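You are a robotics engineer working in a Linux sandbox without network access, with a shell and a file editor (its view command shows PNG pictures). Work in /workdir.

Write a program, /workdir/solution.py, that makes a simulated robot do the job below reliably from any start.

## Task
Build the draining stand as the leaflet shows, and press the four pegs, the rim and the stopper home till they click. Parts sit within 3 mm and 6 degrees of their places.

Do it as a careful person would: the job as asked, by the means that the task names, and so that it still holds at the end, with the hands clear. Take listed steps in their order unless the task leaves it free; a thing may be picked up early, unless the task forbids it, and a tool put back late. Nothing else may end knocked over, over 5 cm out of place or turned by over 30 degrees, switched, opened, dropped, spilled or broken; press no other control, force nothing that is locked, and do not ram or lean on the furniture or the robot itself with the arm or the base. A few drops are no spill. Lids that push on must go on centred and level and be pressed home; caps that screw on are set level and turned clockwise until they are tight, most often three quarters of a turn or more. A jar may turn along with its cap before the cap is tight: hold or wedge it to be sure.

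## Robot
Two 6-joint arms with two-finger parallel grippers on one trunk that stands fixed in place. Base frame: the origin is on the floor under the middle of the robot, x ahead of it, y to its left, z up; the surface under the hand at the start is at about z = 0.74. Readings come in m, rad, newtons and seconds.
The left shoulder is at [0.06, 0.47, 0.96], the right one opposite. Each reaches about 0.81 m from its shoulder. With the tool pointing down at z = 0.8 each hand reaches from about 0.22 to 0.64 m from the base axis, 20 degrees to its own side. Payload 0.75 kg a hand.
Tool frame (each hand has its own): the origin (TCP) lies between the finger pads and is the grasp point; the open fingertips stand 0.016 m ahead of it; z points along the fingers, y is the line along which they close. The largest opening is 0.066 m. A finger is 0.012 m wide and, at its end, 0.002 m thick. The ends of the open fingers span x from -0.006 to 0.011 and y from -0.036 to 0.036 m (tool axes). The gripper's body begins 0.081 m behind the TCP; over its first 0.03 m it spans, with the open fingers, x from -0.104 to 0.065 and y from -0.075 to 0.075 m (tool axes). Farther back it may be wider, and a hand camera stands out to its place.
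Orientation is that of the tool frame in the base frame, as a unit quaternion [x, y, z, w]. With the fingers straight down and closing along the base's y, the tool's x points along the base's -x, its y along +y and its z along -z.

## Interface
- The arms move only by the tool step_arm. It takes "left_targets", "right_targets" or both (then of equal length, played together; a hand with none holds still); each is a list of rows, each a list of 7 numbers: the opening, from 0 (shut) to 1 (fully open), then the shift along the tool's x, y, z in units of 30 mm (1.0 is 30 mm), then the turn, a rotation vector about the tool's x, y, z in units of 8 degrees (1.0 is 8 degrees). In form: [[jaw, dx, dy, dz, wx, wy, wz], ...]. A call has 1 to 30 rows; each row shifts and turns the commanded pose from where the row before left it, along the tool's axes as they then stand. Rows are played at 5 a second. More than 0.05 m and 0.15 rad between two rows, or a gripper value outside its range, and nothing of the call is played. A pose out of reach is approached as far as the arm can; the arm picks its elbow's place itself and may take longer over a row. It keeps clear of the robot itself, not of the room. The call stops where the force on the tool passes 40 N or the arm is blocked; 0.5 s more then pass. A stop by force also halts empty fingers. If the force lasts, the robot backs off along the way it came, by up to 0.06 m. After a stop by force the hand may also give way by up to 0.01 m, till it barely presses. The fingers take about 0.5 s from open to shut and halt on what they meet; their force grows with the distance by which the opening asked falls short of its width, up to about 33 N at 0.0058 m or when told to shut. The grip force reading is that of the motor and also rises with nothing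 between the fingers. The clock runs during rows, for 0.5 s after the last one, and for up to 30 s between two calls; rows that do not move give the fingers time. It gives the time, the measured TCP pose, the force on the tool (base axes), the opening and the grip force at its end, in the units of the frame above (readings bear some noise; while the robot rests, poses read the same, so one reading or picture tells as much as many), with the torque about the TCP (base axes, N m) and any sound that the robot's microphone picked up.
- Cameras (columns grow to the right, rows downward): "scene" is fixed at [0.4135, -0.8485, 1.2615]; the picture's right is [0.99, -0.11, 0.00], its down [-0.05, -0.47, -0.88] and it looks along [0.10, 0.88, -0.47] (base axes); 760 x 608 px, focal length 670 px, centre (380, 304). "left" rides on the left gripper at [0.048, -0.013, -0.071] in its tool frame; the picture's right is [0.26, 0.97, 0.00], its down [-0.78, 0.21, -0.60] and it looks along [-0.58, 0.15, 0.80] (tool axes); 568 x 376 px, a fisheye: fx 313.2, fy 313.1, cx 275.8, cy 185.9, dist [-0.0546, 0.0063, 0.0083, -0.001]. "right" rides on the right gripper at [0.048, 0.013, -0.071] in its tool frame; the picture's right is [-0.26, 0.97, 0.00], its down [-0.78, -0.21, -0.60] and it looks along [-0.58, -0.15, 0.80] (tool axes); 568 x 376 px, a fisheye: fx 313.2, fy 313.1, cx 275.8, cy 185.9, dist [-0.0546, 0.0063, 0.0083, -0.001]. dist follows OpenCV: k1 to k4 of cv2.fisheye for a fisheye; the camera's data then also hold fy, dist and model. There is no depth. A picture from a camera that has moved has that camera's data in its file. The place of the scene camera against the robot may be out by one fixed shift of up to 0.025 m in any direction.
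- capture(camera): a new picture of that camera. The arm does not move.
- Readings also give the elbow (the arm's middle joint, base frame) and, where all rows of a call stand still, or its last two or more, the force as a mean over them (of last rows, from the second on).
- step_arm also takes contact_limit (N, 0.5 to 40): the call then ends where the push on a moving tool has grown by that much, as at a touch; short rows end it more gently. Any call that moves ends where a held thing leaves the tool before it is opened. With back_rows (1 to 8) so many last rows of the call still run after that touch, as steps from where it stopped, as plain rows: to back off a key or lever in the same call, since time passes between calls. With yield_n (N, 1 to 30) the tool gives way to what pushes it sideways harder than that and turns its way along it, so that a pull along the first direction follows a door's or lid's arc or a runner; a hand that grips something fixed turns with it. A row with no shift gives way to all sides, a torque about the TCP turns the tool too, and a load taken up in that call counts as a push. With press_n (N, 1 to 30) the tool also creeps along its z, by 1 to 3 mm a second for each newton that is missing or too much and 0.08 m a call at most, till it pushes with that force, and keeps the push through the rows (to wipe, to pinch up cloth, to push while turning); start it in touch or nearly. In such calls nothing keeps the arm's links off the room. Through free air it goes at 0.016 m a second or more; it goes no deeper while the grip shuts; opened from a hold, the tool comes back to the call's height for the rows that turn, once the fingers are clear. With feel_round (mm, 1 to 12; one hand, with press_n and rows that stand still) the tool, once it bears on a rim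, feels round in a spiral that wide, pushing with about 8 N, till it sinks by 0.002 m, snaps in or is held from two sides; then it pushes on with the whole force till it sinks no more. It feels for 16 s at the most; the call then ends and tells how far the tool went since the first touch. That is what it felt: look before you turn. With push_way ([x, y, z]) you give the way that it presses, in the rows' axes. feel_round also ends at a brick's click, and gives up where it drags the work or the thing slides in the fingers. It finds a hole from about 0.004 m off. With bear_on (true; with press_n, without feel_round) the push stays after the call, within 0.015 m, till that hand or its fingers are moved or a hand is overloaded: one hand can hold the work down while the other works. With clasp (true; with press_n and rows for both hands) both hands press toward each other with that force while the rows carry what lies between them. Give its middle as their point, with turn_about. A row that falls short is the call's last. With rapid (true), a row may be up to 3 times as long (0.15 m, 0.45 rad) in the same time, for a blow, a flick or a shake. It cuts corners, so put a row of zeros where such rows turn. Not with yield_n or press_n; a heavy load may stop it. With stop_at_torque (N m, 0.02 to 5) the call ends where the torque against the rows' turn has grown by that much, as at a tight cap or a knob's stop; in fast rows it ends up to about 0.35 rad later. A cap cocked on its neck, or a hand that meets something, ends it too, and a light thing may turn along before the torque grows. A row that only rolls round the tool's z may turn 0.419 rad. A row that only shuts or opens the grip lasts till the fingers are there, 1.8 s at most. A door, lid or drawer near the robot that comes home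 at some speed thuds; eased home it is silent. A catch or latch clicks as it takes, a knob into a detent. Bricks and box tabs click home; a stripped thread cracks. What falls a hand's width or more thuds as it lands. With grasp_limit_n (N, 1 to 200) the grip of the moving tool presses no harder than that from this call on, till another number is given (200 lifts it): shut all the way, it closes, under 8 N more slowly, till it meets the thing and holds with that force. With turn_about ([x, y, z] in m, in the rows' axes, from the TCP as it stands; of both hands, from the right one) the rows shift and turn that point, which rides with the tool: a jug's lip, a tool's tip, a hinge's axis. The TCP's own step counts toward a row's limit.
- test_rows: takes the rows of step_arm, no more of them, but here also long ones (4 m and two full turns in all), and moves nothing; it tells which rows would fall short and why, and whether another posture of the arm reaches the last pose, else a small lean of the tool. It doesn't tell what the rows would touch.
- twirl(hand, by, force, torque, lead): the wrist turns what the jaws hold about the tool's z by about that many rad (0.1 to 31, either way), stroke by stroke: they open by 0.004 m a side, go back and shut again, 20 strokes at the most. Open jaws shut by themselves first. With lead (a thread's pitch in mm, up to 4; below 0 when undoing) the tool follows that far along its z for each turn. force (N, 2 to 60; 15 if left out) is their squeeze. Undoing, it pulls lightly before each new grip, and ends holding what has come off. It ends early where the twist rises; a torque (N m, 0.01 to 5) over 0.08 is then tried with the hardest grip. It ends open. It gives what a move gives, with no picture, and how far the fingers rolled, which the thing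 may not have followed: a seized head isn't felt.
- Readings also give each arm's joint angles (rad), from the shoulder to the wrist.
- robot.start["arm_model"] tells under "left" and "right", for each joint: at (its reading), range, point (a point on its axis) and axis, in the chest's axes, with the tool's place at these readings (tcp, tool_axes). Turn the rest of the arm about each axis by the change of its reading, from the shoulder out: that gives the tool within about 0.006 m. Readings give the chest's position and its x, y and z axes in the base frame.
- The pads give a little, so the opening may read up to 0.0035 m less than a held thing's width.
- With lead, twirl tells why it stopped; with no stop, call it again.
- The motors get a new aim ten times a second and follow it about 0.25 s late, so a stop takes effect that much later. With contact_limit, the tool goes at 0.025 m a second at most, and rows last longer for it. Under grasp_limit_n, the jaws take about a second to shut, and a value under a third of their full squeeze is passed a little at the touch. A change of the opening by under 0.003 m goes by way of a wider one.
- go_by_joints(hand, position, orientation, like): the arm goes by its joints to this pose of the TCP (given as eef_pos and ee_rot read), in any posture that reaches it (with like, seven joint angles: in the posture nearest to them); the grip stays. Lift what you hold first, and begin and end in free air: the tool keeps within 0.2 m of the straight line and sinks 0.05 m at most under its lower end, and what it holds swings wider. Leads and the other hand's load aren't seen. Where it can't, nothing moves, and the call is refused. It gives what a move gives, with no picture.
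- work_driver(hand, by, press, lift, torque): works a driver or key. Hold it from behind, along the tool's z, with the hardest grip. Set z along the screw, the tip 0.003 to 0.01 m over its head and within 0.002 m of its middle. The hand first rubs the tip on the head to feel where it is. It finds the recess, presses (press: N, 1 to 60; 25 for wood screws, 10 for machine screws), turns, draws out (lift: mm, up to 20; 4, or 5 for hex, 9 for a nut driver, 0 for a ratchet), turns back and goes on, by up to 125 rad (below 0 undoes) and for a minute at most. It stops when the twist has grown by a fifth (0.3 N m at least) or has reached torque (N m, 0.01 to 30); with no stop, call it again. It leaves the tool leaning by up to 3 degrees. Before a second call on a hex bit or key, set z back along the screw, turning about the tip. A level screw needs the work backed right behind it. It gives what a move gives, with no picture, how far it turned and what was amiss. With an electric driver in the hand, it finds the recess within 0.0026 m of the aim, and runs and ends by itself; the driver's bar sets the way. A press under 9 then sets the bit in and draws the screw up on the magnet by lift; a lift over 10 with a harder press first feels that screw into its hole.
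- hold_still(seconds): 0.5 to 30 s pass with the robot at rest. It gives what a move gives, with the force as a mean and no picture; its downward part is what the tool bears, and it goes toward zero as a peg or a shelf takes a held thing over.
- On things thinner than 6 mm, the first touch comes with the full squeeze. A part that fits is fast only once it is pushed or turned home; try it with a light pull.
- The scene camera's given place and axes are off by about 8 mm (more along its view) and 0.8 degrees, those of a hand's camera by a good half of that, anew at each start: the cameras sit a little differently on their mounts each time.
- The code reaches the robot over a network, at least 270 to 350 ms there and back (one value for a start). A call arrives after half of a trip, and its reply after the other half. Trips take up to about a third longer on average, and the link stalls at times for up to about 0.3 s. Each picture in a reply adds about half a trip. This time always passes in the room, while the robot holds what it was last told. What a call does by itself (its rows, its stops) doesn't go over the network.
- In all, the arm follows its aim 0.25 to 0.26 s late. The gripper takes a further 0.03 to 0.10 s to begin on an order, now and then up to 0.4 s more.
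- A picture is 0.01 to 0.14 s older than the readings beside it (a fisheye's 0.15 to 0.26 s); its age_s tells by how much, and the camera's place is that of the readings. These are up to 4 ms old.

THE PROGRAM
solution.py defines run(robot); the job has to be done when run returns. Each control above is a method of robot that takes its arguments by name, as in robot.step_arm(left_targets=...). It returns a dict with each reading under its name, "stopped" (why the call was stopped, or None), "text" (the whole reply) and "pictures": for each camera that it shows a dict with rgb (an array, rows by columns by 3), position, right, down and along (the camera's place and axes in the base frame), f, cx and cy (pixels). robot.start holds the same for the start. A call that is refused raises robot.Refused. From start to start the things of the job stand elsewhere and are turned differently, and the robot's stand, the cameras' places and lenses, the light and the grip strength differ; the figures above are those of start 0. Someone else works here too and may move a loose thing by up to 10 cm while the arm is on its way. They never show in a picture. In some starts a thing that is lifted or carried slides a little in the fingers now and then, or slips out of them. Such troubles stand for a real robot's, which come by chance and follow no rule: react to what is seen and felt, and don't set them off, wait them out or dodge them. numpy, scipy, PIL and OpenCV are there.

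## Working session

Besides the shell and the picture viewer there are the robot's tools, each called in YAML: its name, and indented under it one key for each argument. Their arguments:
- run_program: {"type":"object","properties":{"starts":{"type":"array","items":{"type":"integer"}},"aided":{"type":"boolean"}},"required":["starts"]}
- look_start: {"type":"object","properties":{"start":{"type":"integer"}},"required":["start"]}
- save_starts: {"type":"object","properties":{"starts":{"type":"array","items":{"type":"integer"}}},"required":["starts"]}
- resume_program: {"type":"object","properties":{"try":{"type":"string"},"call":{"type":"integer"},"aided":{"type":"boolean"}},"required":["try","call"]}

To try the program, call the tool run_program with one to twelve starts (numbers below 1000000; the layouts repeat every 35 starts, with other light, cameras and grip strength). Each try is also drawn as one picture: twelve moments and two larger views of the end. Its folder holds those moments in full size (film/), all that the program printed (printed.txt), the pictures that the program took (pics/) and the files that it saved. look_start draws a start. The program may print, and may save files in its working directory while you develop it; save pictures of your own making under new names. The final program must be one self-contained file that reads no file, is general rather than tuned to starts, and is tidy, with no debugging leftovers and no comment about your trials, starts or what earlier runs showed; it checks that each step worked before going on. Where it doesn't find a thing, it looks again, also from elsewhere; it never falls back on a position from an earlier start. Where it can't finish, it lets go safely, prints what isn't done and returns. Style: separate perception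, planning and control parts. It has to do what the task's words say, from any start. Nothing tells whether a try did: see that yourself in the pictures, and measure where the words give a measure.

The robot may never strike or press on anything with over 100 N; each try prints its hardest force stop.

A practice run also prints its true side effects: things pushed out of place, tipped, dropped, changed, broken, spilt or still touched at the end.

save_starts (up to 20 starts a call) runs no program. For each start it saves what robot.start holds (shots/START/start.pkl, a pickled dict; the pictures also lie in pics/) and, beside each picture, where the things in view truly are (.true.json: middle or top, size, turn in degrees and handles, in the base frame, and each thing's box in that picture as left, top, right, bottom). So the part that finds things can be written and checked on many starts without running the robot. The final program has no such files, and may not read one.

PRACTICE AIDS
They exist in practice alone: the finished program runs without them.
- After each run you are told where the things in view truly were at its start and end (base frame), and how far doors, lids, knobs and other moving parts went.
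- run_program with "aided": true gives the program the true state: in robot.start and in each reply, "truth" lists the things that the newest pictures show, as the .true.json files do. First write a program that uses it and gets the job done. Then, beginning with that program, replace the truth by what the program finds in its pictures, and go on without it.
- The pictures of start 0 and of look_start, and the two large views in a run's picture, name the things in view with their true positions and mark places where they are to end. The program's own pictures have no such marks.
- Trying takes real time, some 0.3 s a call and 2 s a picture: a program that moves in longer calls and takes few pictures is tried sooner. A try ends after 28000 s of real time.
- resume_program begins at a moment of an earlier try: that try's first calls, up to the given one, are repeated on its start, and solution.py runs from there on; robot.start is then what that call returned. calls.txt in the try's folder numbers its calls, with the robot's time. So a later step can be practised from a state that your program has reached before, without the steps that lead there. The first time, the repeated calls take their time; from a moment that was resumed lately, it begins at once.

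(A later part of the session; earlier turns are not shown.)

View /workdir/v/s1.png

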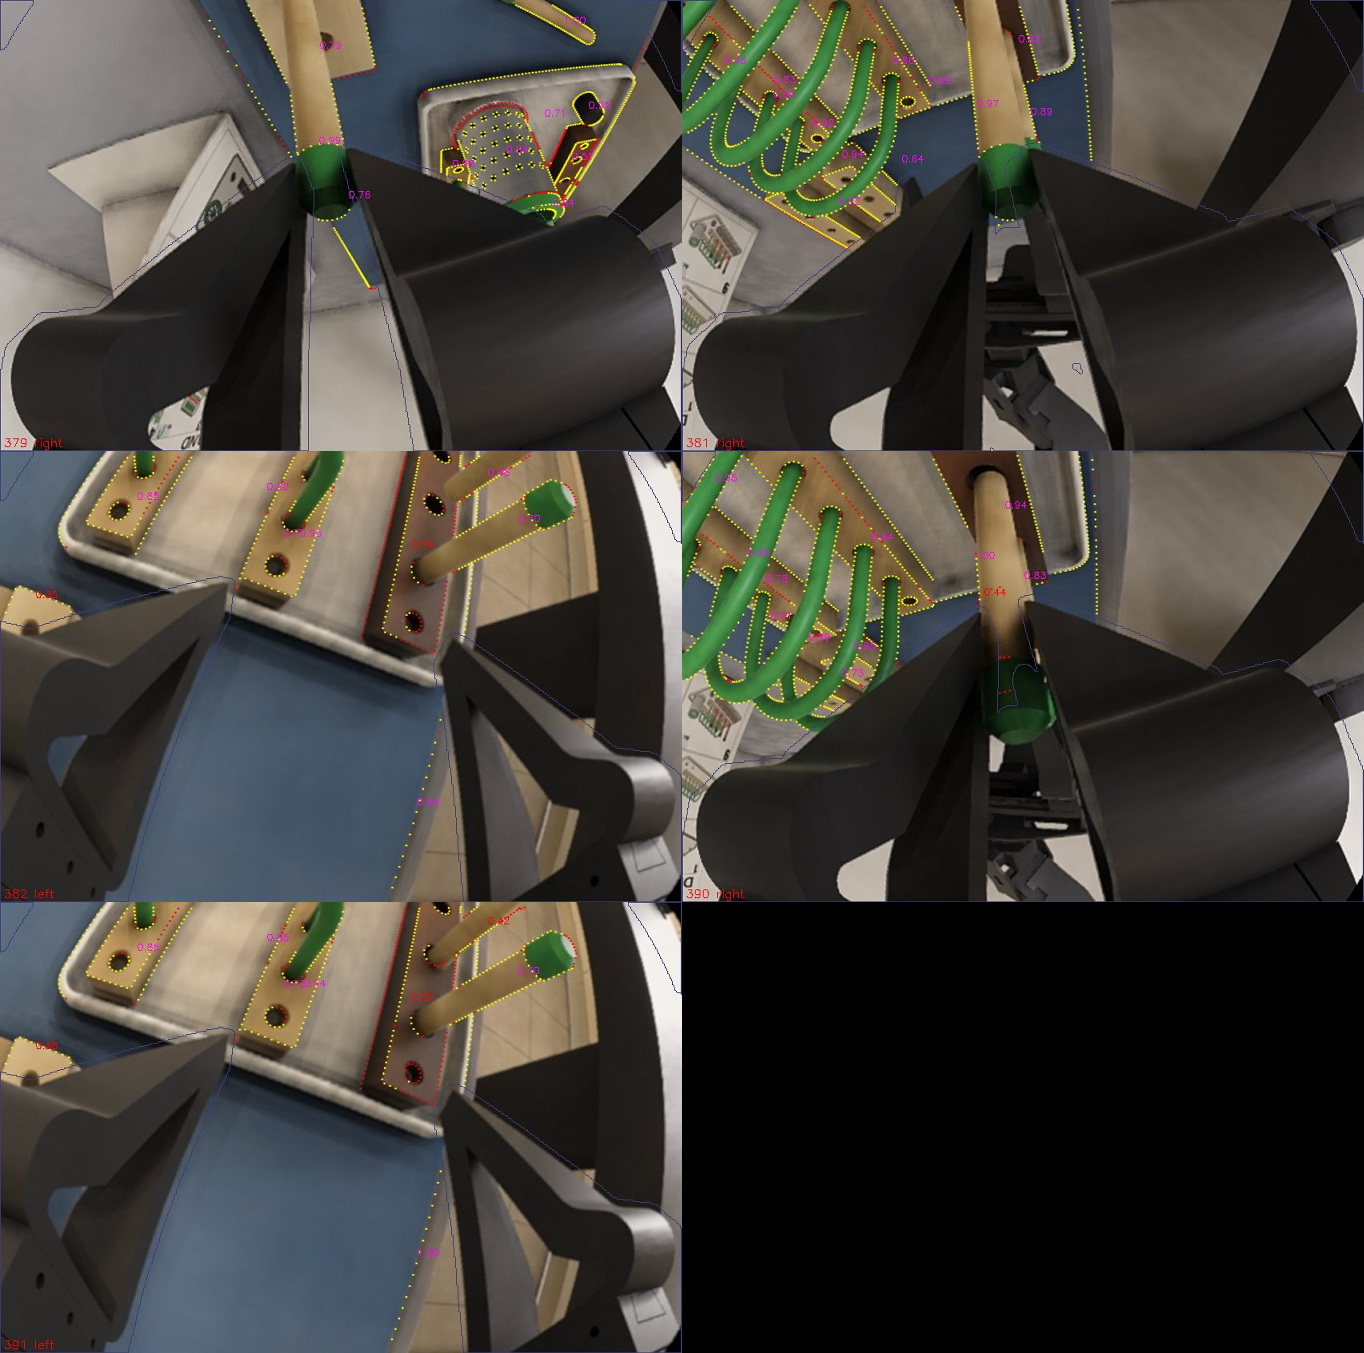

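View /workdir/v/s.png

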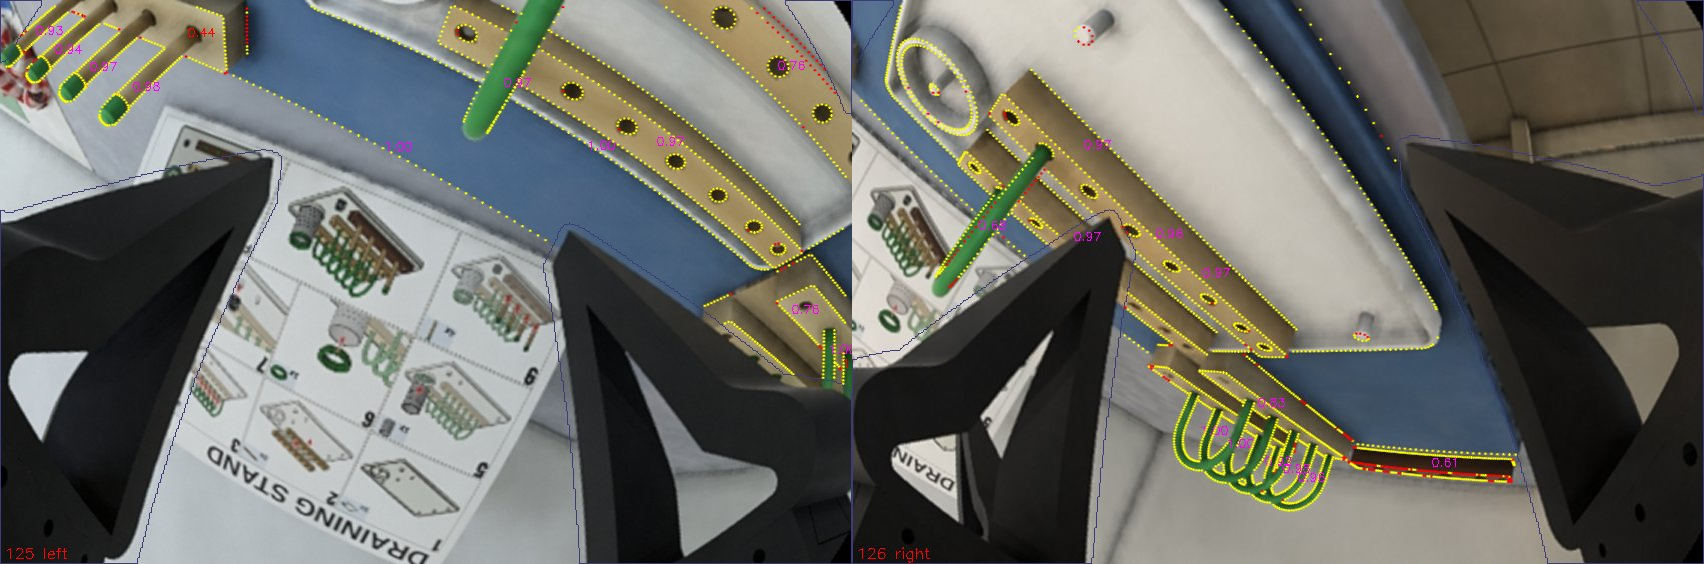

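```bash
cd /workdir; wc -l src/*; cat src/g_scene.py
```

```text
      0 src/__pycache__
    130 src/a_geometry.py
    290 src/b_shapes.py
    261 src/c_parts.py
    147 src/d_camera.py
    176 src/e_fitting.py
     62 src/f_kinematics.py
    456 src/g_scene.py
    348 src/h_finding.py
    246 src/i_planning.py
    436 src/j_grasping.py
    220 src/k_control.py
    584 src/l_job.py
   3356 total
from f_kinematics import *  # DEV
# ======================================================================================
# Perception, part 3: one Kalman filter over the errors of both arms and the poses of all things.
# ======================================================================================

FIT_NOISE = scatter(0.08 * MM, 0.06 * DEG)      # what no single picture can tell better
SLACK = np.array([1.2, 1.5, 1.5, 2.0, 2.0, 2.0]) * 1e-3     # rad: joint errors that the arm model misses
SLACK_RANGE = 0.35                              # rad of travel over which they change
USUAL_LOADS = np.array([0, 0.6, 0.7, 0, 0, 0])


def lying_flat(shift, yaw, rise=0.1 * MM, tilt=0.05 * DEG):
    """The covariance of a thing that rests on a level surface."""
    return scatter((shift, shift, rise), (tilt, tilt, yaw))


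class Unknown:
    """Six numbers of the belief: a pose, or a value for each joint."""

    def __init__(self, value, span):
        self.value, self.span = value, span

    def nudge(self, step):
        self.value = nudged(self.value, step) if self.value.ndim == 2 else self.value + step


class Belief:
    """The covariance of all unknowns. Rows say how a step depends on the steps of all unknowns."""

    def __init__(self):
        self.unknowns, self.covariance = [], np.zeros((0, 0))

    def add(self, value, covariance):
        size = len(self.covariance)
        self.covariance = np.pad(self.covariance, (0, 6))
        self.unknowns.append(Unknown(value, slice(size, size + 6)))
        self.loosen(self.unknowns[-1], covariance)
        return self.unknowns[-1]

    def state(self):
        return self.covariance.copy(), [unknown.value for unknown in self.unknowns]

    def restore(self, state):
        self.covariance = state[0].copy()
        for unknown, value in zip(self.unknowns, state[1]):
            unknown.value = value

    def rows(self, *terms):
        rows = np.zeros((6, len(self.covariance)))
        for unknown, matrix in terms:
            rows[:, unknown.span] += matrix
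        return rows

    def spread(self, rows):
        return rows @ self.covariance @ rows.T

    def loosen(self, unknown, covariance, keep=1.0):
        """Keeps a share of an unknown's error and adds a new one."""
        self.covariance[unknown.span] *= keep
        self.covariance[:, unknown.span] *= keep
        self.covariance[unknown.span, unknown.span] += covariance

    def rewrite(self, unknown, value, rows):
        """Gives an unknown a new meaning, as a function of the others."""
        across, own = rows @ self.covariance, self.spread(rows)
        self.covariance[unknown.span], self.covariance[:, unknown.span] = across, across.T
        self.covariance[unknown.span, unknown.span] = own
        unknown.value = value

    def learn(self, rows, information, evidence, noise):
        """Takes in a measurement of a step, given as its information matrix and vector."""
        across = self.covariance @ rows.T
        mix = np.linalg.inv(np.eye(6) + information @ (rows @ across + noise))
        change = across @ mix @ evidence
        self.covariance -= across @ mix @ information @ across.T
        self.covariance = (self.covariance + self.covariance.T) / 2
        for unknown in self.unknowns:
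            unknown.nudge(change[unknown.span])


class Arm:
    """Where an arm truly is at given readings: its joints' offsets, its stand and its camera's mount."""

    def __init__(self, name, start, belief):
        self.name, self.belief = name, belief
        self.side = 1 if name == "left" else -1
        self.chain = Chain(start["arm_model"][name], np.array(start["chest position"], float))
        self.lens = Picture(start["pictures"][name])
        self.lens.pose, self.cast = inverse(self.told_tool(start)) @ self.lens.told, np.zeros(2)
        self.lens.block_out(finger_hulls(OPENING))
        self.stand = belief.add(pose(self.chain.shoulder), 0)
        self.offsets, self.sag, self.slack = (belief.add(np.zeros(6), 0) for _ in range(3))
        self.mount = belief.add(self.lens.pose, scatter(4.5 * MM, 0.3 * DEG))
        self.joints, self.gap = self.chain.backward(self.told_tool(start)), OPENING
        self.distrust()

    def distrust(self):
        """Keeps the estimates of the arm's errors but forgets how sure they were."""
        self.belief.loosen(self.stand, scatter(8 * MM, 0.7 * DEG), keep=0)
        self.belief.loosen(self.offsets, np.diag(np.array([25, 25, 25, 45, 45, 45]) ** 2 * 1e-6), keep=0)
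        self.belief.loosen(self.sag, np.diag(np.array([1e-3, 15, 15, 15, 15, 1e-3]) ** 2 * 1e-6), keep=0)
        self.belief.loosen(self.slack, np.diag(SLACK ** 2), keep=0)

    def told_tool(self, reading):
        return pose(reading[self.name + "_eef_pos"], Rotation.from_quat(reading[self.name + "_ee_rot"]).as_matrix())

    def move_to(self, joints):
        keep = np.exp(-norm(joints - self.joints) / SLACK_RANGE)
        self.belief.loosen(self.slack, np.diag(SLACK ** 2) * (1 - keep ** 2), keep)
        self.slack.value = self.slack.value * keep
        self.joints = joints

    def loads(self, joints):
        """How hard gravity turns each joint, between -1 and 1."""
        upper, fore = np.sin(joints[..., 1] + self.chain.crook), np.sin(joints[..., 1] + joints[..., 2])
        roll, pitch, zero = self.chain.sense * joints[..., 3], joints[..., 4], np.zeros_like(upper)
        level = np.cos(joints[..., 1] + joints[..., 2])
        hand = fore * np.cos(pitch) + level * np.sin(pitch) * np.cos(roll)
        return np.stack([zero, 0.55 * upper + 0.35 * fore + 0.1 * hand, 0.75 * fore + 0.25 * hand,
                         -fore * np.sin(pitch) * np.sin(roll), fore * np.cos(pitch) * np.cos(roll) + level * np.sin(pitch), zero], axis=-1)

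    def errors(self, joints):
        return self.offsets.value + self.slack.value + self.sag.value * (self.loads(joints) - USUAL_LOADS)

    def footing(self):
        return self.stand.value @ pose(-self.chain.shoulder)

    def links(self, joints):
        """The true elbow, wrist and tool's pose at given readings."""
        elbow, wrist, tool = self.chain.links(joints + self.errors(joints))
        footing = self.footing()
        return carry(footing, elbow), carry(footing, wrist), footing @ tool

    def tool(self, joints=None):
        return self.links(self.joints if joints is None else joints)[2]

    def camera(self):
        return self.tool() @ self.mount.value

    def solve(self, tools):
        """The readings at which the tool truly is at one pose or many; NaN where it cannot get there."""
        true = self.chain.backward(inverse(self.footing()) @ tools)
        return true - self.errors(true - self.errors(true))

    def tool_rows(self, point):
        """How the tool's step about a point depends on the arm's unknowns."""
        joints = self.joints + self.errors(self.joints)
        turning = lever(self.tool()[:3, 3], point) @ in_axes(self.stand.value[:3, :3]) @ self.chain.jacobian(joints)
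        return self.belief.rows((self.stand, lever(self.stand.value[:3, 3], point)), (self.offsets, turning),
                                (self.slack, turning), (self.sag, turning * (self.loads(self.joints) - USUAL_LOADS)))

    def riding_rows(self, unknown, point):
        """The same for a frame that rides on the tool."""
        tool = self.tool()
        own = lever(carry(tool, unknown.value[:3, 3]), point) @ in_axes(tool[:3, :3])
        return self.tool_rows(point) + self.belief.rows((unknown, own))

    def hulls(self):
        """The gripper and the forearm as convex pieces in the base frame."""
        elbow, wrist, tool = self.links(self.joints)
        cube = corners(30, 30, -30, 30) * MM
        return [carry(tool, hull) for hull in finger_hulls(self.gap) + body_hulls(self.side)] \
            + [np.vstack([cube + wrist, cube + elbow])]


class Thing:
    """A thing of the job. Its unknown is its pose in the base frame or, while it is held, in the tool's."""

    def __init__(self, kind, belief):
        self.kind, self.shape, self.belief = kind, kind.shape, belief
        self.unknown = belief.add(np.eye(4), 0)
        self.found, self.holder, self.rests_on, self.taken_from = False, None, None, np.eye(4)
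        self.toppled = False        # whether it has ever been found lying

    @property
    def pose(self):
        return self.holder.tool() @ self.unknown.value if self.holder else self.unknown.value

    @property
    def middle(self):
        return carry(self.pose, self.shape.middle)

    def rows(self, point):
        if self.holder:
            return self.holder.riding_rows(self.unknown, point)
        return self.belief.rows((self.unknown, lever(self.pose[:3, 3], point)))

    def play(self, covariance, pivot=None, place=None):
        """The covariance of the thing's step from that of a motion about a pivot; a round thing has no spin."""
        place = self.pose if place is None else place
        middle = carry(place, self.shape.middle)
        to_middle, unspun = lever(middle if pivot is None else pivot, middle), np.eye(6)
        if self.kind.folds == 0:
            unspun[3:, 3:] -= 0.99 * np.outer(place[:3, 2], place[:3, 2])
        matrix = lever(middle, place[:3, 3]) @ unspun @ to_middle
        return matrix @ covariance @ matrix.T

    def spin(self, place, angle):
        """The covariance of a turn about its own axis, for a round thing that shows it."""
        axis = np.r_[0, 0, 0, place[:3, 2]] * (self.kind.folds > 2)
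        return np.outer(axis, axis) * angle ** 2

    def sliding(self, shift, angle):
        """The covariance of a held thing's step as it slides and turns between the pads."""
        tool = self.holder.tool()
        axes = in_axes(tool[:3, :3])
        return self.play(axes @ scatter(np.array([1, 0.1, 1]) * shift, np.array([0.35, 1, 0.35]) * angle) @ axes.T, carry(tool, PINCH))

    def doubts(self):
        """Ever wider covariances of a step that the thing may have made unseen."""
        if self.holder:
            return [self.sliding(3 * MM, 6 * DEG), self.sliding(8 * MM, 18 * DEG)]
        if self.kind in CARRIERS:
            return [lying_flat(4 * MM, 2 * DEG), lying_flat(14 * MM, 4 * DEG), lying_flat(40 * MM, 2 * DEG)]
        if self.rests_on:
            return [self.play(scatter(2 * MM, 3 * DEG))]
        return [self.play(lying_flat(4 * MM, 6 * DEG, 1.5 * MM, 2 * DEG)) + self.spin(self.pose, 5 * DEG),
                self.play(lying_flat(12 * MM, 20 * DEG, 3 * MM, 4 * DEG)) + self.spin(self.pose, 7 * DEG)]

    def expect(self, place, covariance, beside=None):
        """Starts afresh from a pose, which may be known only against another thing."""
        self.found, self.holder, self.rests_on = True, None, None
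        self.belief.rewrite(self.unknown, place, beside.rows(place[:3, 3]) if beside else self.belief.rows())
        self.belief.loosen(self.unknown, covariance)

    def attach(self, arm):
        place, tool = self.pose, arm.tool()
        rows = in_axes(tool[:3, :3].T) @ (self.rows(place[:3, 3]) - arm.tool_rows(place[:3, 3]))
        self.belief.rewrite(self.unknown, inverse(tool) @ place, rows)
        self.holder, self.rests_on, self.taken_from = arm, None, place

    def turn_over(self):
        """Swaps the ends of a thing whose outline is the same either way."""
        old, new = self.unknown.value, self.unknown.value @ pose(2 * self.shape.middle, UPTURNED)
        self.belief.rewrite(self.unknown, new, self.belief.rows((self.unknown, lever(old[:3, 3], new[:3, 3]))))

    def lose(self):
        """Keeps only the place where the thing last was."""
        self.unknown.value = self.pose
        self.found, self.holder, self.rests_on = False, None, None

    def detach(self):
        place = self.pose
        self.belief.rewrite(self.unknown, place, self.rows(place[:3, 3]))
        self.holder = None


@dataclass(eq=False)
class View:
    """A picture with the arm that took it and the readings of both arms at that time."""
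    picture: Picture
    arm: Arm
    postures: dict
    fits: dict

    @cached_property
    def blobs(self):
        return Blobs(self.picture)

    def coloured(self, colour):
        """How well each pixel fits a colour; steel is told by its perforations."""
        return np.minimum(5 * self.blobs.map(STEEL, 4), 1) if colour == STEEL else self.picture.colours[colour]


class Scene:
    """All that is known about the arms and the things."""

    def __init__(self, start):
        belief = self.belief = Belief()
        self.left, self.right = self.arms = [Arm(name, start, belief) for name in ("left", "right")]
        kinds = [BASE, MAT, HOOP_HOLDER, PEG_HOLDER, BAR, SLEEVE, RIM, GRID, STOPPER] + [RAIL] * 2 + [HOOP] * 6 + [PEG] * 4
        self.things = [Thing(kind, belief) for kind in kinds]
        self.base, self.mat, self.hoop_holder, self.peg_holder, self.bar, self.sleeve, self.rim, self.grid, self.stopper = self.things[:9]
        self.rails, self.hoops, self.pegs = self.things[9:11], self.things[11:17], self.things[17:]
        self.holders = [self.hoop_holder, self.peg_holder]
        self.loose_parts = [self.bar, *self.rails, self.sleeve, self.rim, self.grid, self.stopper]
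        self.searching, self.noise = True, FIT_NOISE      # while a search is on, things may stand anywhere

    def other(self, arm):
        return self.right if arm is self.left else self.left

    def held(self, arm):
        return next((thing for thing in self.things if thing.holder is arm), None)

    def free_arms(self):
        return [arm for arm in self.arms if not self.held(arm)]

    def level(self, points):
        """The height of the mat or the table under points."""
        local = np.abs(carry(inverse(self.mat.pose), points))
        on_mat = (local[..., 0] < MAT.shape.high[0]) & (local[..., 1] < MAT.shape.high[1])
        return np.where(on_mat, MAT_TOP, TABLE_TOP)

    def riders(self, thing):
        """A thing and the parts that sit on it."""
        return [thing] + [part for part in self.known() if part.rests_on is thing]

    def stand(self):
        return self.riders(self.base)

    def shake(self, things, covariance, motion=np.eye(4)):
        """Moves things together, and allows for a further step of the first one that takes the others along."""
        spread = np.zeros((len(self.belief.covariance), 6))
        for thing in things:
            if thing.holder:
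                spread[thing.unknown.span] = in_axes(thing.holder.tool()[:3, :3].T)
            else:
                self.belief.rewrite(thing.unknown, motion @ thing.pose, in_axes(motion[:3, :3]) @ thing.rows(thing.pose[:3, 3]))
                spread[thing.unknown.span] = lever(things[0].pose[:3, 3], thing.pose[:3, 3])
        self.belief.covariance += spread @ covariance @ spread.T

    def known(self, *but):
        return [thing for thing in self.things if thing.found and thing not in but]

    @contextmanager
    def without(self, things):
        """Plans as though some known things were not there."""
        for thing in things:
            thing.found = False
        try:
            yield
        finally:
            for thing in things:
                thing.found = True

    @contextmanager
    def search(self):
        self.searching = True
        try:
            yield
        finally:
            self.searching = False

    def bodies(self, *but):
        return [(thing.shape, thing.pose) for thing in self.known(*but)]

    def surroundings(self):
        return [(shape, self.mat.pose) for shape in SURROUNDINGS if self.mat.found]

    def view(self, arm, data):
        return View(Picture(data, arm.cast), arm, {each: (each.joints, each.gap) for each in self.arms}, {})

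    def enter(self, view):
        """Puts the arms where they were for a view, and its camera where it is now believed to have been."""
        for arm, (joints, gap) in view.postures.items():
            arm.move_to(joints)
            arm.gap = gap
        view.picture.pose = view.arm.camera()
        view.picture.block_out([hull for arm in self.arms for hull in arm.hulls()[:6 if arm is view.arm else None]])

    def against_camera(self, view, thing):
        point = thing.pose[:3, 3]
        return thing.rows(point) - view.arm.riding_rows(view.arm.mount, point)

    def fit(self, view, thing, doubt=0):
        """How a thing fits a view that has been entered; nothing is learnt from it yet."""
        view.picture.pose = view.arm.camera()
        covariance = self.belief.spread(self.against_camera(view, thing)) + self.noise + doubt
        return align(view.picture, thing.shape, thing.pose, covariance, self.bodies(thing), view.blobs)

    def accept(self, view, thing, fit):
        evidence = fit.information @ difference(fit.pose, thing.pose) + fit.pull
        self.belief.learn(self.against_camera(view, thing), fit.information, evidence, self.noise)
        view.picture.pose = view.arm.camera()

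    def learn_from(self, views, things):
        for view, thing in itertools.product(views, things):
            fit = view.fits[thing] = self.fit(view, thing)
            if convincing(fit):
                self.accept(view, thing, fit)

    def observe(self, views, *suspects):
        """Learns from all that the views of one moment show, the surest things first; the suspects may have moved."""
        for view in views:
            self.enter(view)
        self.learn_from(views, self.known(*(rider for thing in suspects for rider in self.riders(thing))))
        for thing in suspects:
            if thing is self.stopper and not thing.rests_on:
                self.tell_ends(views, thing)
            self.track(views, thing)
            self.learn_from(views, self.riders(thing))
        for view in views: hook('observed', self, view)  # DEV

    def support(self, views, thing):
        """How many edge samples of a thing and its riders some views bear out, and what share of those on show."""
        return tally([self.fit(view, rider) for view in views for rider in self.riders(thing)])

    def tell_ends(self, views, thing):
        """Turns over a thing whose ends have the same outline, if some views bear that out better."""
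        def lead():
            return sum(2 * fit.found - fit.shown for view in views if (fit := self.fit(view, thing, thing.doubts()[0])))

        before = lead()
        thing.turn_over()
        if lead() < max(before, 10) + 3.5:
            thing.turn_over()
        else: hook('say', f'   TURNED ROUND {before}')  # DEV

    def taken(self, thing, place):
        """Whether a pose of a thing is filled by a known thing that looks like it."""
        points = carry(place, thing.shape.skin[::2])
        return any(np.mean(shape.distance(carry(inverse(other), points)) < 2 * MM) > 0.35
                   for shape, other in self.bodies(thing) if shape.colours & thing.shape.colours)

    def track(self, views, thing):
        """Tries whether a thing has moved by one of ever wider doubts, and keeps what all the views bear out best."""
        before = chosen = self.belief.state()
        found, agreement = self.support(views, thing)
        was, old = (found, agreement), thing.pose  # DEV
        for doubt, view in itertools.product(thing.doubts(), views):
            if found > 12 and agreement > 0.85:
                break
            self.belief.restore(before)
            fit = self.fit(view, thing, doubt)
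            if convincing(fit):
                self.shake(self.riders(thing), doubt)
                self.accept(view, thing, fit)
                more, better = self.support(views, thing)
                if more * better > 1.2 * found * agreement + 2:
                    chosen, found, agreement = self.belief.state(), more, better
        self.belief.restore(chosen)
        if chosen is not before: hook('say', f'   MOVED {thing.kind.name} {difference(thing.pose, old) * np.repeat([1e3, 1 / DEG], 3)} {was[0]:.0f} {was[1]:.2f} -> {found:.0f} {agreement:.2f}')  # DEV
        hook('tracked', self, thing, found, agreement)  # DEV

    def shows(self, views, thing):
        """Whether some observed views bear out that a thing is where it is believed to be."""
        agreement = tally([view.fits[rider] for view in views for rider in self.riders(thing)])[1]
        return any(convincing(view.fits[thing]) for view in views) and (thing.kind not in CARRIERS or agreement > 0.55)

    def fit_mount(self, arm, views):
        """Finds the camera's place on the gripper from the outlines of the open fingers."""
        data = dict(views[0].picture.data, rgb=np.median([view.picture.rgb for view in views], axis=0))
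        picture = Picture(data)
        picture.colours[BLACK] = ramp(picture.smooth.max(axis=2), 100, 60)
        rows = -self.belief.rows((arm.mount, lever(arm.mount.value[:3, 3], np.zeros(3))))
        for noise in (scatter(1 * MM, 0.3 * DEG), FIT_NOISE):
            picture.pose = arm.mount.value
            fit = refine(picture, FINGERS, np.eye(4), np.eye(4), self.belief.spread(rows) + FIT_NOISE, (), (45, 30, 18, 10, 5, 3, 2))
            self.belief.learn(rows, fit.information, fit.information @ difference(fit.pose, np.eye(4)) + fit.pull, noise)
        arm.lens.pose = arm.mount.value
        arm.lens.block_out(finger_hulls(OPENING) + finger_hulls(OPENING - 6 * MM))


def convincing(fit):
    return fit is not None and fit.agreement > 0.45 and fit.found > 12 and fit.surprise < 7


def tally(fits):
    """The number of edge samples that some fits found in their places, and their share of all on show."""
    found, shown = (sum(getattr(fit, name) for fit in fits if fit) for name in ("found", "shown"))
    return found, found / max(shown, 1)


def hook(*args):  # DEV
    for f in HOOKS: f(*args)  # DEV
HOOKS = []  # DEVwc: src/__pycache__: Is a directory
```

```bash
cd /workdir; sed -n 1,420p src/l_job.py
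```

```text
from k_control import *  # DEV
# ======================================================================================
# Control, part 2: both hands and their cameras together.
# ======================================================================================

# Where the camera looks from and to in the survey, for the left hand; the right one mirrors it.
SURVEY = [((0.36, 0.17, 1.10), (0.54, 0.04)), ((0.43, 0.25, 1.05), (0.53, 0.06)), ((0.26, 0.13, 1.06), (0.40, 0.03)),
          ((0.27, 0.31, 1.06), (0.42, 0.28)), ((0.46, 0.34, 1.07), (0.66, 0.30)), ((0.47, 0.49, 1.05), (0.60, 0.44)),
          ((0.26, 0.47, 1.06), (0.42, 0.49)), ((0.37, 0.52, 1.05), (0.38, 0.41))]
AROUND = np.array([(0, 0, 0), (1, 0, 0), (-1, 0, 0), (0, 1, 0), (0, -1, 0)])


class Crew:
    """Both hands: keeps them out of each other's way and looks through their cameras."""

    def __init__(self, robot):
        self.scene, self.ear = Scene(robot.start), Ear()
        self.hands = {arm: Hand(robot, self.scene, arm, self.ear) for arm in self.scene.arms}
        self.random = np.random.default_rng(0)

    def park(self, arm):
        self.hands[arm].travel(arm.solve(pose((0.27, 0.46 * arm.side, 1.02), DOWNWARD)))

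    def go(self, arm, goal, gap=None, then=()):
        """Takes an arm to a posture; the other one makes way if it is near that or the postures to come."""
        scene, other, postures = self.scene, self.scene.other(arm), np.array([goal, *then])
        if np.isnan(postures).any():
            raise Setback(f"the {arm.name} arm cannot reach")
        if Room(scene, arm, OPENING).gaps(postures)[:, 2].min() < 18 * MM or route(Room(scene, arm), goal) is None:
            self.park(other)
        self.hands[arm].travel(goal, gap)

    def look(self, arms, *suspects):
        """Takes a picture with each of some arms and learns from them; tells which of the suspects were seen."""
        views = [self.hands[arm].snap() for arm in arms]
        self.scene.observe(views, *suspects)
        return [thing for thing in suspects if self.scene.shows(views, thing)]

    def watch(self, arm, points, own=(), then=(), afresh=False):
        """Brings an idle arm's camera to where it sees some points, clear of the other arm's postures to come."""
        scene, worker = self.scene, self.scene.other(arm)
        beside = [worker.camera()[:3, 3]] + [arm.camera()[:3, 3]] * afresh
        keep_off = [body for joints in then for body in arm_body(worker, joints)]
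        now = 0 if afresh else view_worth(scene, arm, arm.joints, points, own, beside)
        for _ in range(3 if now < 0.6 else 0):
            goal, worth = vantage(scene, arm, points, own, beside, keep_off, self.random)
            hook('say', f'   watch {now:.2f} -> {worth:.2f}')  # DEV
            if worth < 1.35 * now + 0.02:
                return
            if route(Room(scene, arm), goal) is not None:
                return self.hands[arm].travel(goal, OPENING)

    def confirm(self, arms, thing, *others):
        """Looks at a thing that may have moved, if need be from elsewhere too; tells whether it was seen."""
        if thing in self.look(arms, *others, thing):
            return True
        for arm in sorted(self.scene.free_arms(), key=lambda each: each is arms[0]):
            self.watch(arm, carry(thing.pose, thing.shape.skin[::len(thing.shape.skin) // 20]), [thing], afresh=True)
            if thing in self.look([arm], *others, thing):
                return True
        return False

    def survey(self, wander=0.0):
        """Views of the whole table, from points that stray from the usual ones by up to some distance."""
        scene, views = self.scene, []
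        for arm in scene.free_arms():
            self.park(scene.other(arm))
            for eye, target in SURVEY:
                mirror, stray = np.array([1, arm.side, 1]), self.random.uniform(-wander, wander, 3) * (1, 1, 0)
                stray[1] = -abs(stray[1]) if eye[1] > 0.4 else stray[1]
                goal = looking(arm, (eye + stray) * mirror, np.r_[target, MAT_TOP] * mirror)
                if within_limits(arm, goal):
                    self.hands[arm].travel(goal, OPENING)
                    views.append(self.hands[arm].snap())
        return views

    def scan(self, middle, earlier):
        """Views of the table round a point, from other sides than some earlier views."""
        scene, views = self.scene, []
        points = np.r_[middle[:2], MAT_TOP + 25 * MM] + np.vstack([AROUND * 0.04, AROUND[1:] * 0.1])
        for arm in sorted(scene.free_arms(), key=lambda each: norm(each.chain.shoulder - middle)):
            for _ in range(3):
                beside = [view.picture.pose[:3, 3] for view in earlier + views]
                goal, worth = vantage(scene, arm, points, (), beside, (), self.random, 0.2)
                if worth > 0 and route(Room(scene, arm), goal) is not None:
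                    self.hands[arm].travel(goal, OPENING)
                    views.append(self.hands[arm].snap())
                    scene.enter(views[-1])
        return views

    def seek(self, thing, hints=()):
        """Finds a thing again: near where it last was, or else anywhere on the table. What lies near that place may have been knocked."""
        scene, views, middle = self.scene, [], thing.middle
        near = [other for other in scene.known(thing, scene.mat) if not (other.rests_on or other.holder)
                and other.shape.distance(carry(inverse(other.pose), middle[None]))[0] < 0.13]
        with scene.search():
            for wander, least in ((None, 0.6), (None, 0.55), (0.0, 0.5), (0.04, 0.42)):
                for view in self.scan(middle, views) if wander is None else self.survey(wander):
                    scene.observe([view], *near * (not views))
                    views.append(view)
                if views and (find_carrier(scene, thing, views) if thing.kind in CARRIERS
                              else find_fallen(scene, thing, views, least, [thing.pose, thing.taken_from, *hints])):
                    for view in views:
                        scene.observe([view])
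                    return
        raise DeadEnd(f"the {thing.kind.name} cannot be found")

    def miss(self, thing):
        """Follows up a thing that is not seen at its place: what carries it has moved, or else it is lost."""
        carrier, before = thing if thing.kind in CARRIERS else thing.rests_on, thing.middle
        if carrier:
            self.seek(carrier)
        if thing is not carrier and norm(thing.middle - before) < 5 * MM:
            thing.lose()


# ======================================================================================
# Control, part 3: handling the parts.
# ======================================================================================

PUSHES = (3, 7, 11, 15)     # N, one after the other until a part clicks


class Handler:
    """Picks things up, puts them down or into their seats, and slides the base."""

    def __init__(self, crew):
        self.crew, self.scene, self.hands, self.ear = crew, crew.scene, crew.hands, crew.ear

    def grip(self, thing, grasp):
        """Closes a hand on a thing, after a look at whether it is still there."""
        arm, hand, name = grasp.arm, self.hands[grasp.arm], thing.kind.name
        hook('say', f' grip {name} {arm.name} cost {grasp.cost:.1f} {grasp.hold.point} lean {angle_between((thing.pose @ grasp.tool)[:3, 2], -EZ) / DEG:.0f} gap {grasp.gap * 1e3:.0f}')  # DEV
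        planned = thing.pose @ grasp.tool
        over = arm.solve(shifted(planned, HOVER * EZ))
        self.crew.go(arm, over, None if np.isnan(over).any() else hand.widest(over, grasp.gap), [arm.solve(planned)])
        if not self.crew.confirm([arm], thing, *filter(None, [thing.rests_on])):
            self.crew.miss(thing)
            raise Setback(f"the {name} is not where it was")
        tool = thing.pose @ grasp.tool
        if norm(difference(tool, planned) * np.repeat([1, 0.05], 3)) > 8 * MM or norm(arm.joints - over) > 0.1:
            if not (thing.rests_on or thing.kind in CARRIERS) and norm(tool[:3, 3] - planned[:3, 3]) > 8 * MM:
                thing.lose()
            raise Setback(f"the {name} lies otherwise than it seemed")
        hand.glide(shifted(tool, 11 * MM * EZ), 10 * MM, gap=grasp.gap)
        if hand.settle(tool, 1.4 * MM, PINCH)[2] > (max(grasp.hold.depth, 2) + 2) * MM:
            raise Setback(f"the fingers do not get down beside the {name}")
        if grasp.hold.shallow:
            hand.glide(shifted(tool, -3 * MM * EZ), 2 * MM, push=0)
        hand.shut()
        self.ear.clicked = False
        hook('say', f'   gripped {arm.gap * 1e3:.1f} of {grasp.hold.width}')  # DEV
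        if not max(grasp.width - 3.3 * MM, 1.5 * MM) < arm.gap < grasp.width + 2.5 * MM:
            if arm.gap < 0.5 * grasp.width and thing.kind not in CARRIERS:
                thing.lose()
            raise Setback(f"the grip on the {name} is {arm.gap / MM:.0f} mm wide")

    def take(self, thing, grasp):
        self.grip(thing, grasp)
        thing.attach(grasp.arm)
        thing.unknown.value = thing.unknown.value @ grasp.hold.yielding()
        pinch = carry(thing.unknown.value, np.array(grasp.hold.point) * MM)
        if abs(pinch[1]) < 5 * MM:
            thing.unknown.value = shifted(thing.unknown.value, -pinch[1] * EY)
        self.scene.shake([thing], thing.play(scatter(0.8 * MM, 1.5 * DEG), carry(grasp.arm.tool(), PINCH)))

    def lift(self, thing):
        self.hands[thing.holder].rise(35 * MM)
        seen = self.crew.look([thing.holder], thing)
        hook('held', self, thing, seen)  # DEV

    def let_go(self, arm, gap=None):
        thing, hand = self.scene.held(arm), self.hands[arm]
        if thing:
            thing.detach()
        hand.open(gap or release_gap(arm.gap + 1 * MM))

    def set_down(self, thing, places):
        """Puts a held thing on the table, at the first of some places that will do; if it cannot rest so, it topples."""
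        scene, arm, hand = self.scene, thing.holder, self.hands[thing.holder]
        place, drop = choose_landing(scene, thing, places)
        if place is None:
            raise Setback(f"the {thing.kind.name} cannot be put down as it is held")
        hook('say', f'   set down at {carry(place, thing.shape.middle) * 1e3} drop {drop * 1e3:.0f} unrest {unrest(thing.kind, place) / DEG:.0f}')  # DEV

        def tool(height):
            return shifted(place, (height * MM + drop) * EZ) @ inverse(thing.unknown.value)

        self.crew.go(arm, arm.solve(tool(35)), then=[arm.solve(tool(0))])
        scene.shake([thing], thing.sliding(1 * MM, 2 * DEG))
        self.crew.look([arm], thing)
        hand.glide(tool(7))
        hand.glide(tool(0), 4 * MM, push=1)
        self.let_go(arm)
        if unrest(thing.kind, place) > 10 * DEG:
            thing.lose()
            hand.glide(arm.tool() @ pose(-30 * MM * EZ), 6 * MM)
            return hand.rise(HOVER)
        landed = shifted(place, (thing.middle - carry(place, thing.shape.middle)) * (1, 1, 0))
        thing.expect(landed, thing.play(lying_flat(2 * MM, 3 * DEG, 0.3 * MM, 0.3 * DEG), place=landed) + thing.spin(landed, 3 * DEG), scene.mat)
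        hand.rise(HOVER)
        if not self.crew.confirm([arm], thing):
            thing.lose()

    def discard(self, thing, keep_out=()):
        """Puts a held thing on some free spot: in a pose in which it rests, or failing that as it hangs."""
        yaws = about_z(np.arange(0, 360, 45) * DEG)
        spots = [itertools.islice(free_spots(self.scene, thing, yaws @ way, keep_out, [thing.holder]), 0, 600, 3)
                 for way in (*thing.kind.rests, thing.pose[:3, :3])]
        self.set_down(thing, itertools.chain(*spots))

    def put_aside(self, thing, grasp, place):
        hook('say', f' aside {thing.kind.name} to {place[:3, 3] * 1e3} yaw {yaw_of(place) / DEG:.0f}')  # DEV
        self.take(thing, grasp)
        self.lift(thing)
        self.set_down(thing, [place])

    def haul(self, shift):
        """Slides the base by one of its walls."""
        scene, base = self.scene, self.scene.base
        grasp = haul_grasp(scene, shift)
        if grasp is None:
            raise Setback("no hand can slide the base")
        arm, hand = grasp.arm, self.hands[grasp.arm]
        self.grip(base, grasp)
        start = arm.tool()
        try:
            hand.glide(shifted(start, 0.1 * shift + 2.5 * MM * EZ), 5 * MM)
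            hand.glide(shifted(start, shift + 1.5 * MM * EZ), 8 * MM)
        finally:
            scene.shake(scene.stand(), lying_flat(4 * MM, 3 * DEG, 0, 0), pose((arm.tool()[:3, 3] - start[:3, 3]) * (1, 1, 0)))
        self.let_go(arm)
        hand.rise(2 * HOVER)
        if not self.crew.confirm([arm], base):
            self.crew.seek(base)
        hook('say', f'   hauled {base.pose[:3, 3] * 1e3} {yaw_of(base.pose) / DEG:.1f}')  # DEV

    def bring_over(self, step, afresh):
        """Holds a part over its seat and measures both with both cameras."""
        scene, part, kind, arm = self.scene, step.part, step.part.kind, step.part.holder
        idle = scene.other(arm)
        for _ in range(2):
            place = choose_placing(scene, part, step.release_place)
            if place is None:
                raise Setback(f"the {kind.name} cannot be put in as it is held")
            over, *then = [arm.solve(step.tool(place, height)) for height in (kind.entry + 15, kind.drop, 55)]
            self.crew.go(arm, over, then=then)
            mouths = feet_of(kind, step.place) + (kind.entry + 3) * MM * EZ
            ring = np.vstack([AROUND * 9 * MM + np.abs(AROUND).sum(axis=1, keepdims=True) * 6 * MM * EZ, AROUND[1:] * 6 * MM + 25 * MM * EZ])
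            self.crew.watch(idle, (mouths[:, None] + ring).reshape(-1, 3), [part], then, afresh)
            scene.shake([part], part.sliding(1 * MM, 2 * DEG))
            seen = self.crew.look([arm, idle], scene.base, part)
            hook('report', self, step, f'over {[t.kind.name for t in seen]}')  # DEV
            if scene.base not in seen and not self.crew.confirm([idle], scene.base):
                self.crew.seek(scene.base)
            elif part not in seen and not self.crew.confirm([arm], part):
                raise Setback(f"the {kind.name} is not seen in the hand")
            beside, _, lean = step.errors()
            if beside < 9 * MM and lean < 5 * DEG:
                return
        raise Setback(f"the {kind.name} does not come to hang over its seat")

    def enter(self, step, spread):
        """Lowers a part lightly until it passes the mouth of its seat; it goes up again where it meets the rim."""
        part, kind, hand = step.part, step.part.kind, self.hands[step.part.holder]
        place, feet = step.nearest_place(), carry(part.unknown.value, carry(inverse(part.pose), feet_of(kind, part.pose)))
        aside = spread * turn(EZ * self.crew.random.uniform(0, np.pi))[0]
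        for offset in (0 * aside, aside, -aside):
            hand.settle(shifted(step.tool(place, kind.entry + 3), offset), 0.8 * MM, feet)
            hook('report', self, step, 'aligned')  # DEV
            hand.glide(shifted(step.tool(place, kind.entry - 7), offset), 3 * MM)
            hook('report', self, step, 'pecked')  # DEV
            if step.engaged:
                return
            hand.glide(shifted(hand.arm.tool(), 9 * MM * EZ), 5 * MM)
        raise Setback(f"the {kind.name} does not enter its seat")

    def press(self, step):
        """Pushes a part home: harder and harder until it clicks, if it is one that does."""
        kind, hand, place = step.part.kind, self.hands[step.part.holder], step.nearest_place()
        for push in PUSHES if kind.clicks else PUSHES[:1]:
            hand.glide(step.tool(place, 0), 4 * MM, push=push)
            hook('report', self, step, f'press {push}')  # DEV
            if self.ear.clicked or step.height < (-4 if step.presses else 1.5) * MM:
                break
        step.presses += 1

    def is_in(self, step):
        """Whether a part that was pushed into its seat can be let go; if in doubt, it is looked at."""
        part, arm = step.part, step.part.holder
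        if self.ear.clicked or (not part.kind.clicks and step.engaged and step.height < (3.5 + part.kind.drop) * MM):
            return True
        self.hands[arm].relax()
        self.scene.shake([part], part.sliding(2 * MM, 3 * DEG))
        self.crew.look([arm, self.scene.other(arm)], self.scene.base, part)
        hook('report', self, step, 'doubted')  # DEV
        return self.ear.clicked or step.engaged

    def withdraw(self, step):
        """Draws a held part out of its seat, unless it clicks as the load comes off."""
        hand = self.hands[step.part.holder]
        hand.glide(shifted(hand.arm.tool(), 2.5 * MM * EZ))
        if not self.ear.clicked:
            self.lift(step.part)

    def leave(self, step):
        """Lets go of a part in its seat, and sees whether it is home."""
        scene, part, kind, arm = self.scene, step.part, step.part.kind, step.part.holder
        place = step.nearest_place()
        self.let_go(arm, arm.gap + 5 * MM if kind.drop else None)
        part.expect(place, part.play(lying_flat(1 * MM, 1 * DEG, 3 * MM, 1.5 * DEG), place=place) + part.spin(place, 3 * DEG), scene.base)
        step.clicked |= self.ear.clicked
        self.hands[arm].rise(HOVER)
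        step.clicked |= self.ear.clicked
        seen = self.crew.confirm([arm, scene.other(arm)], part, scene.base)
        hook('report', self, step, f'left {seen} {step.clicked} rel {(inverse(scene.base.pose) @ part.pose)[:3, 3] * 1e3}')  # DEV
        if not (step.clicked or seen and step.engaged):
            part.lose()
            raise Setback(f"the {kind.name} is not seen in its seat")
        if not (step.clicked or step.home and step.fast):
            raise Setback(f"the {kind.name} is not home")
        part.rests_on = scene.base

    def recover(self):
        """Opens fingers that hold nothing, and takes the hands up from whatever they are near."""
        for arm, hand in self.hands.items():
            if not self.scene.held(arm) and hand.jaw == 0:
                self.let_go(arm, hand.width + 8 * MM)
                hand.rise(HOVER)
            if Room(self.scene, arm).clearance(arm.joints[None])[0] < 8 * MM:
                hand.rise(30 * MM)


# ======================================================================================
# The job.
# ======================================================================================


class Builder:
    """Works through the leaflet, and tries a step again when it does not work."""

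    def __init__(self, robot):
        self.crew = Crew(robot)
        self.scene, self.handler, self.stretches = self.crew.scene, Handler(self.crew), []
        self.base_suits = ([], np.zeros(3))     # the steps for which the base's place was last looked into, and that place

    def steps(self):
        return [step for stretch in self.stretches for step in stretch]

    def take_stock(self, attempt):
        scene = self.scene
        views = self.crew.survey(0.02 * attempt)
        agreement = calibrate(scene, views)
        hook('say', f'stock {agreement:.2f} cast {scene.left.cast} {scene.right.cast}')  # DEV
        if agreement < (0.62 if attempt < 2 else 0.5):
            raise Setback("the mat and the base are not made out")
        for thing in scene.loose_parts:
            find_loose(scene, thing, views, 0.4)
        for view in views:
            scene.observe([view])
        scene.searching, self.stretches = False, leaflet(scene)

    def seat_of(self, part):
        return next(step.place for step in self.steps() if step.part is part)

    def find_all(self):
        for thing in self.scene.things:
            if not thing.found:
                self.crew.seek(thing, [self.seat_of(thing)])

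    def remove(self, thing, keep_out=()):
        """Puts a thing on a free spot outside some obstacles, by whatever grasp there is."""
        _, grasp, place = plan_staging(self.scene, thing, self.seat_of(thing), keep_out)
        if grasp:
            self.handler.put_aside(thing, grasp, place)
        elif grasp := any_grasp(self.scene, thing):
            self.handler.take(thing, grasp)
            self.handler.lift(thing)
            self.handler.discard(thing, keep_out)
        else:
            raise DeadEnd(f"no hand can get at the {thing.kind.name}")
        self.find_all()

    def make_room(self, thing, keep_out=()):
        """Removes the neighbours that keep the hands from a thing; tells whether there were any."""
        neighbours = crowding(self.scene, thing)
        for other in neighbours:
            self.remove(other, [(ELBOW_ROOM, pose(thing.middle)), *keep_out])
        return bool(neighbours)

    def bring_base(self, stretch, attempt):
        """Slides the base to where the hands can best do the rest of a stretch, after clearing its way."""
        scene, handler = self.scene, self.handler
        for thing in filter(None, map(scene.held, scene.arms)) if attempt else ():
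            handler.discard(thing)
        self.find_all()
        shift = choose_shift(scene, [step for step in stretch if not step.done])
        hook('say', f'base shift {shift * 1e3}')  # DEV
        if norm(shift) == 0:
            return
        for arm in filter(scene.held, scene.arms):
            self.crew.park(arm)
        for thing in in_the_way(scene, shift):
            self.make_room(thing, lanes(scene, shift))
            self.remove(thing, lanes(scene, shift))
        for leg in legs_of(shift):
            handler.haul(leg)

    def suit_base(self, steps):
        """Looks into the base's place for some steps; tells whether it was moved."""
        before = self.scene.base.middle
        self.persist(self.bring_base, steps, attempts=5)
        self.base_suits = (steps, self.scene.base.middle)
        return norm(self.scene.base.middle - before) > 12 * MM

    def prepare(self, step):
        """The base's place is looked into at the start of a stretch, and whenever the base has moved."""
        if step not in self.base_suits[0] or norm(self.scene.base.middle - self.base_suits[1]) > 12 * MM:
            self.suit_base(next(stretch for stretch in self.stretches if step in stretch))
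```

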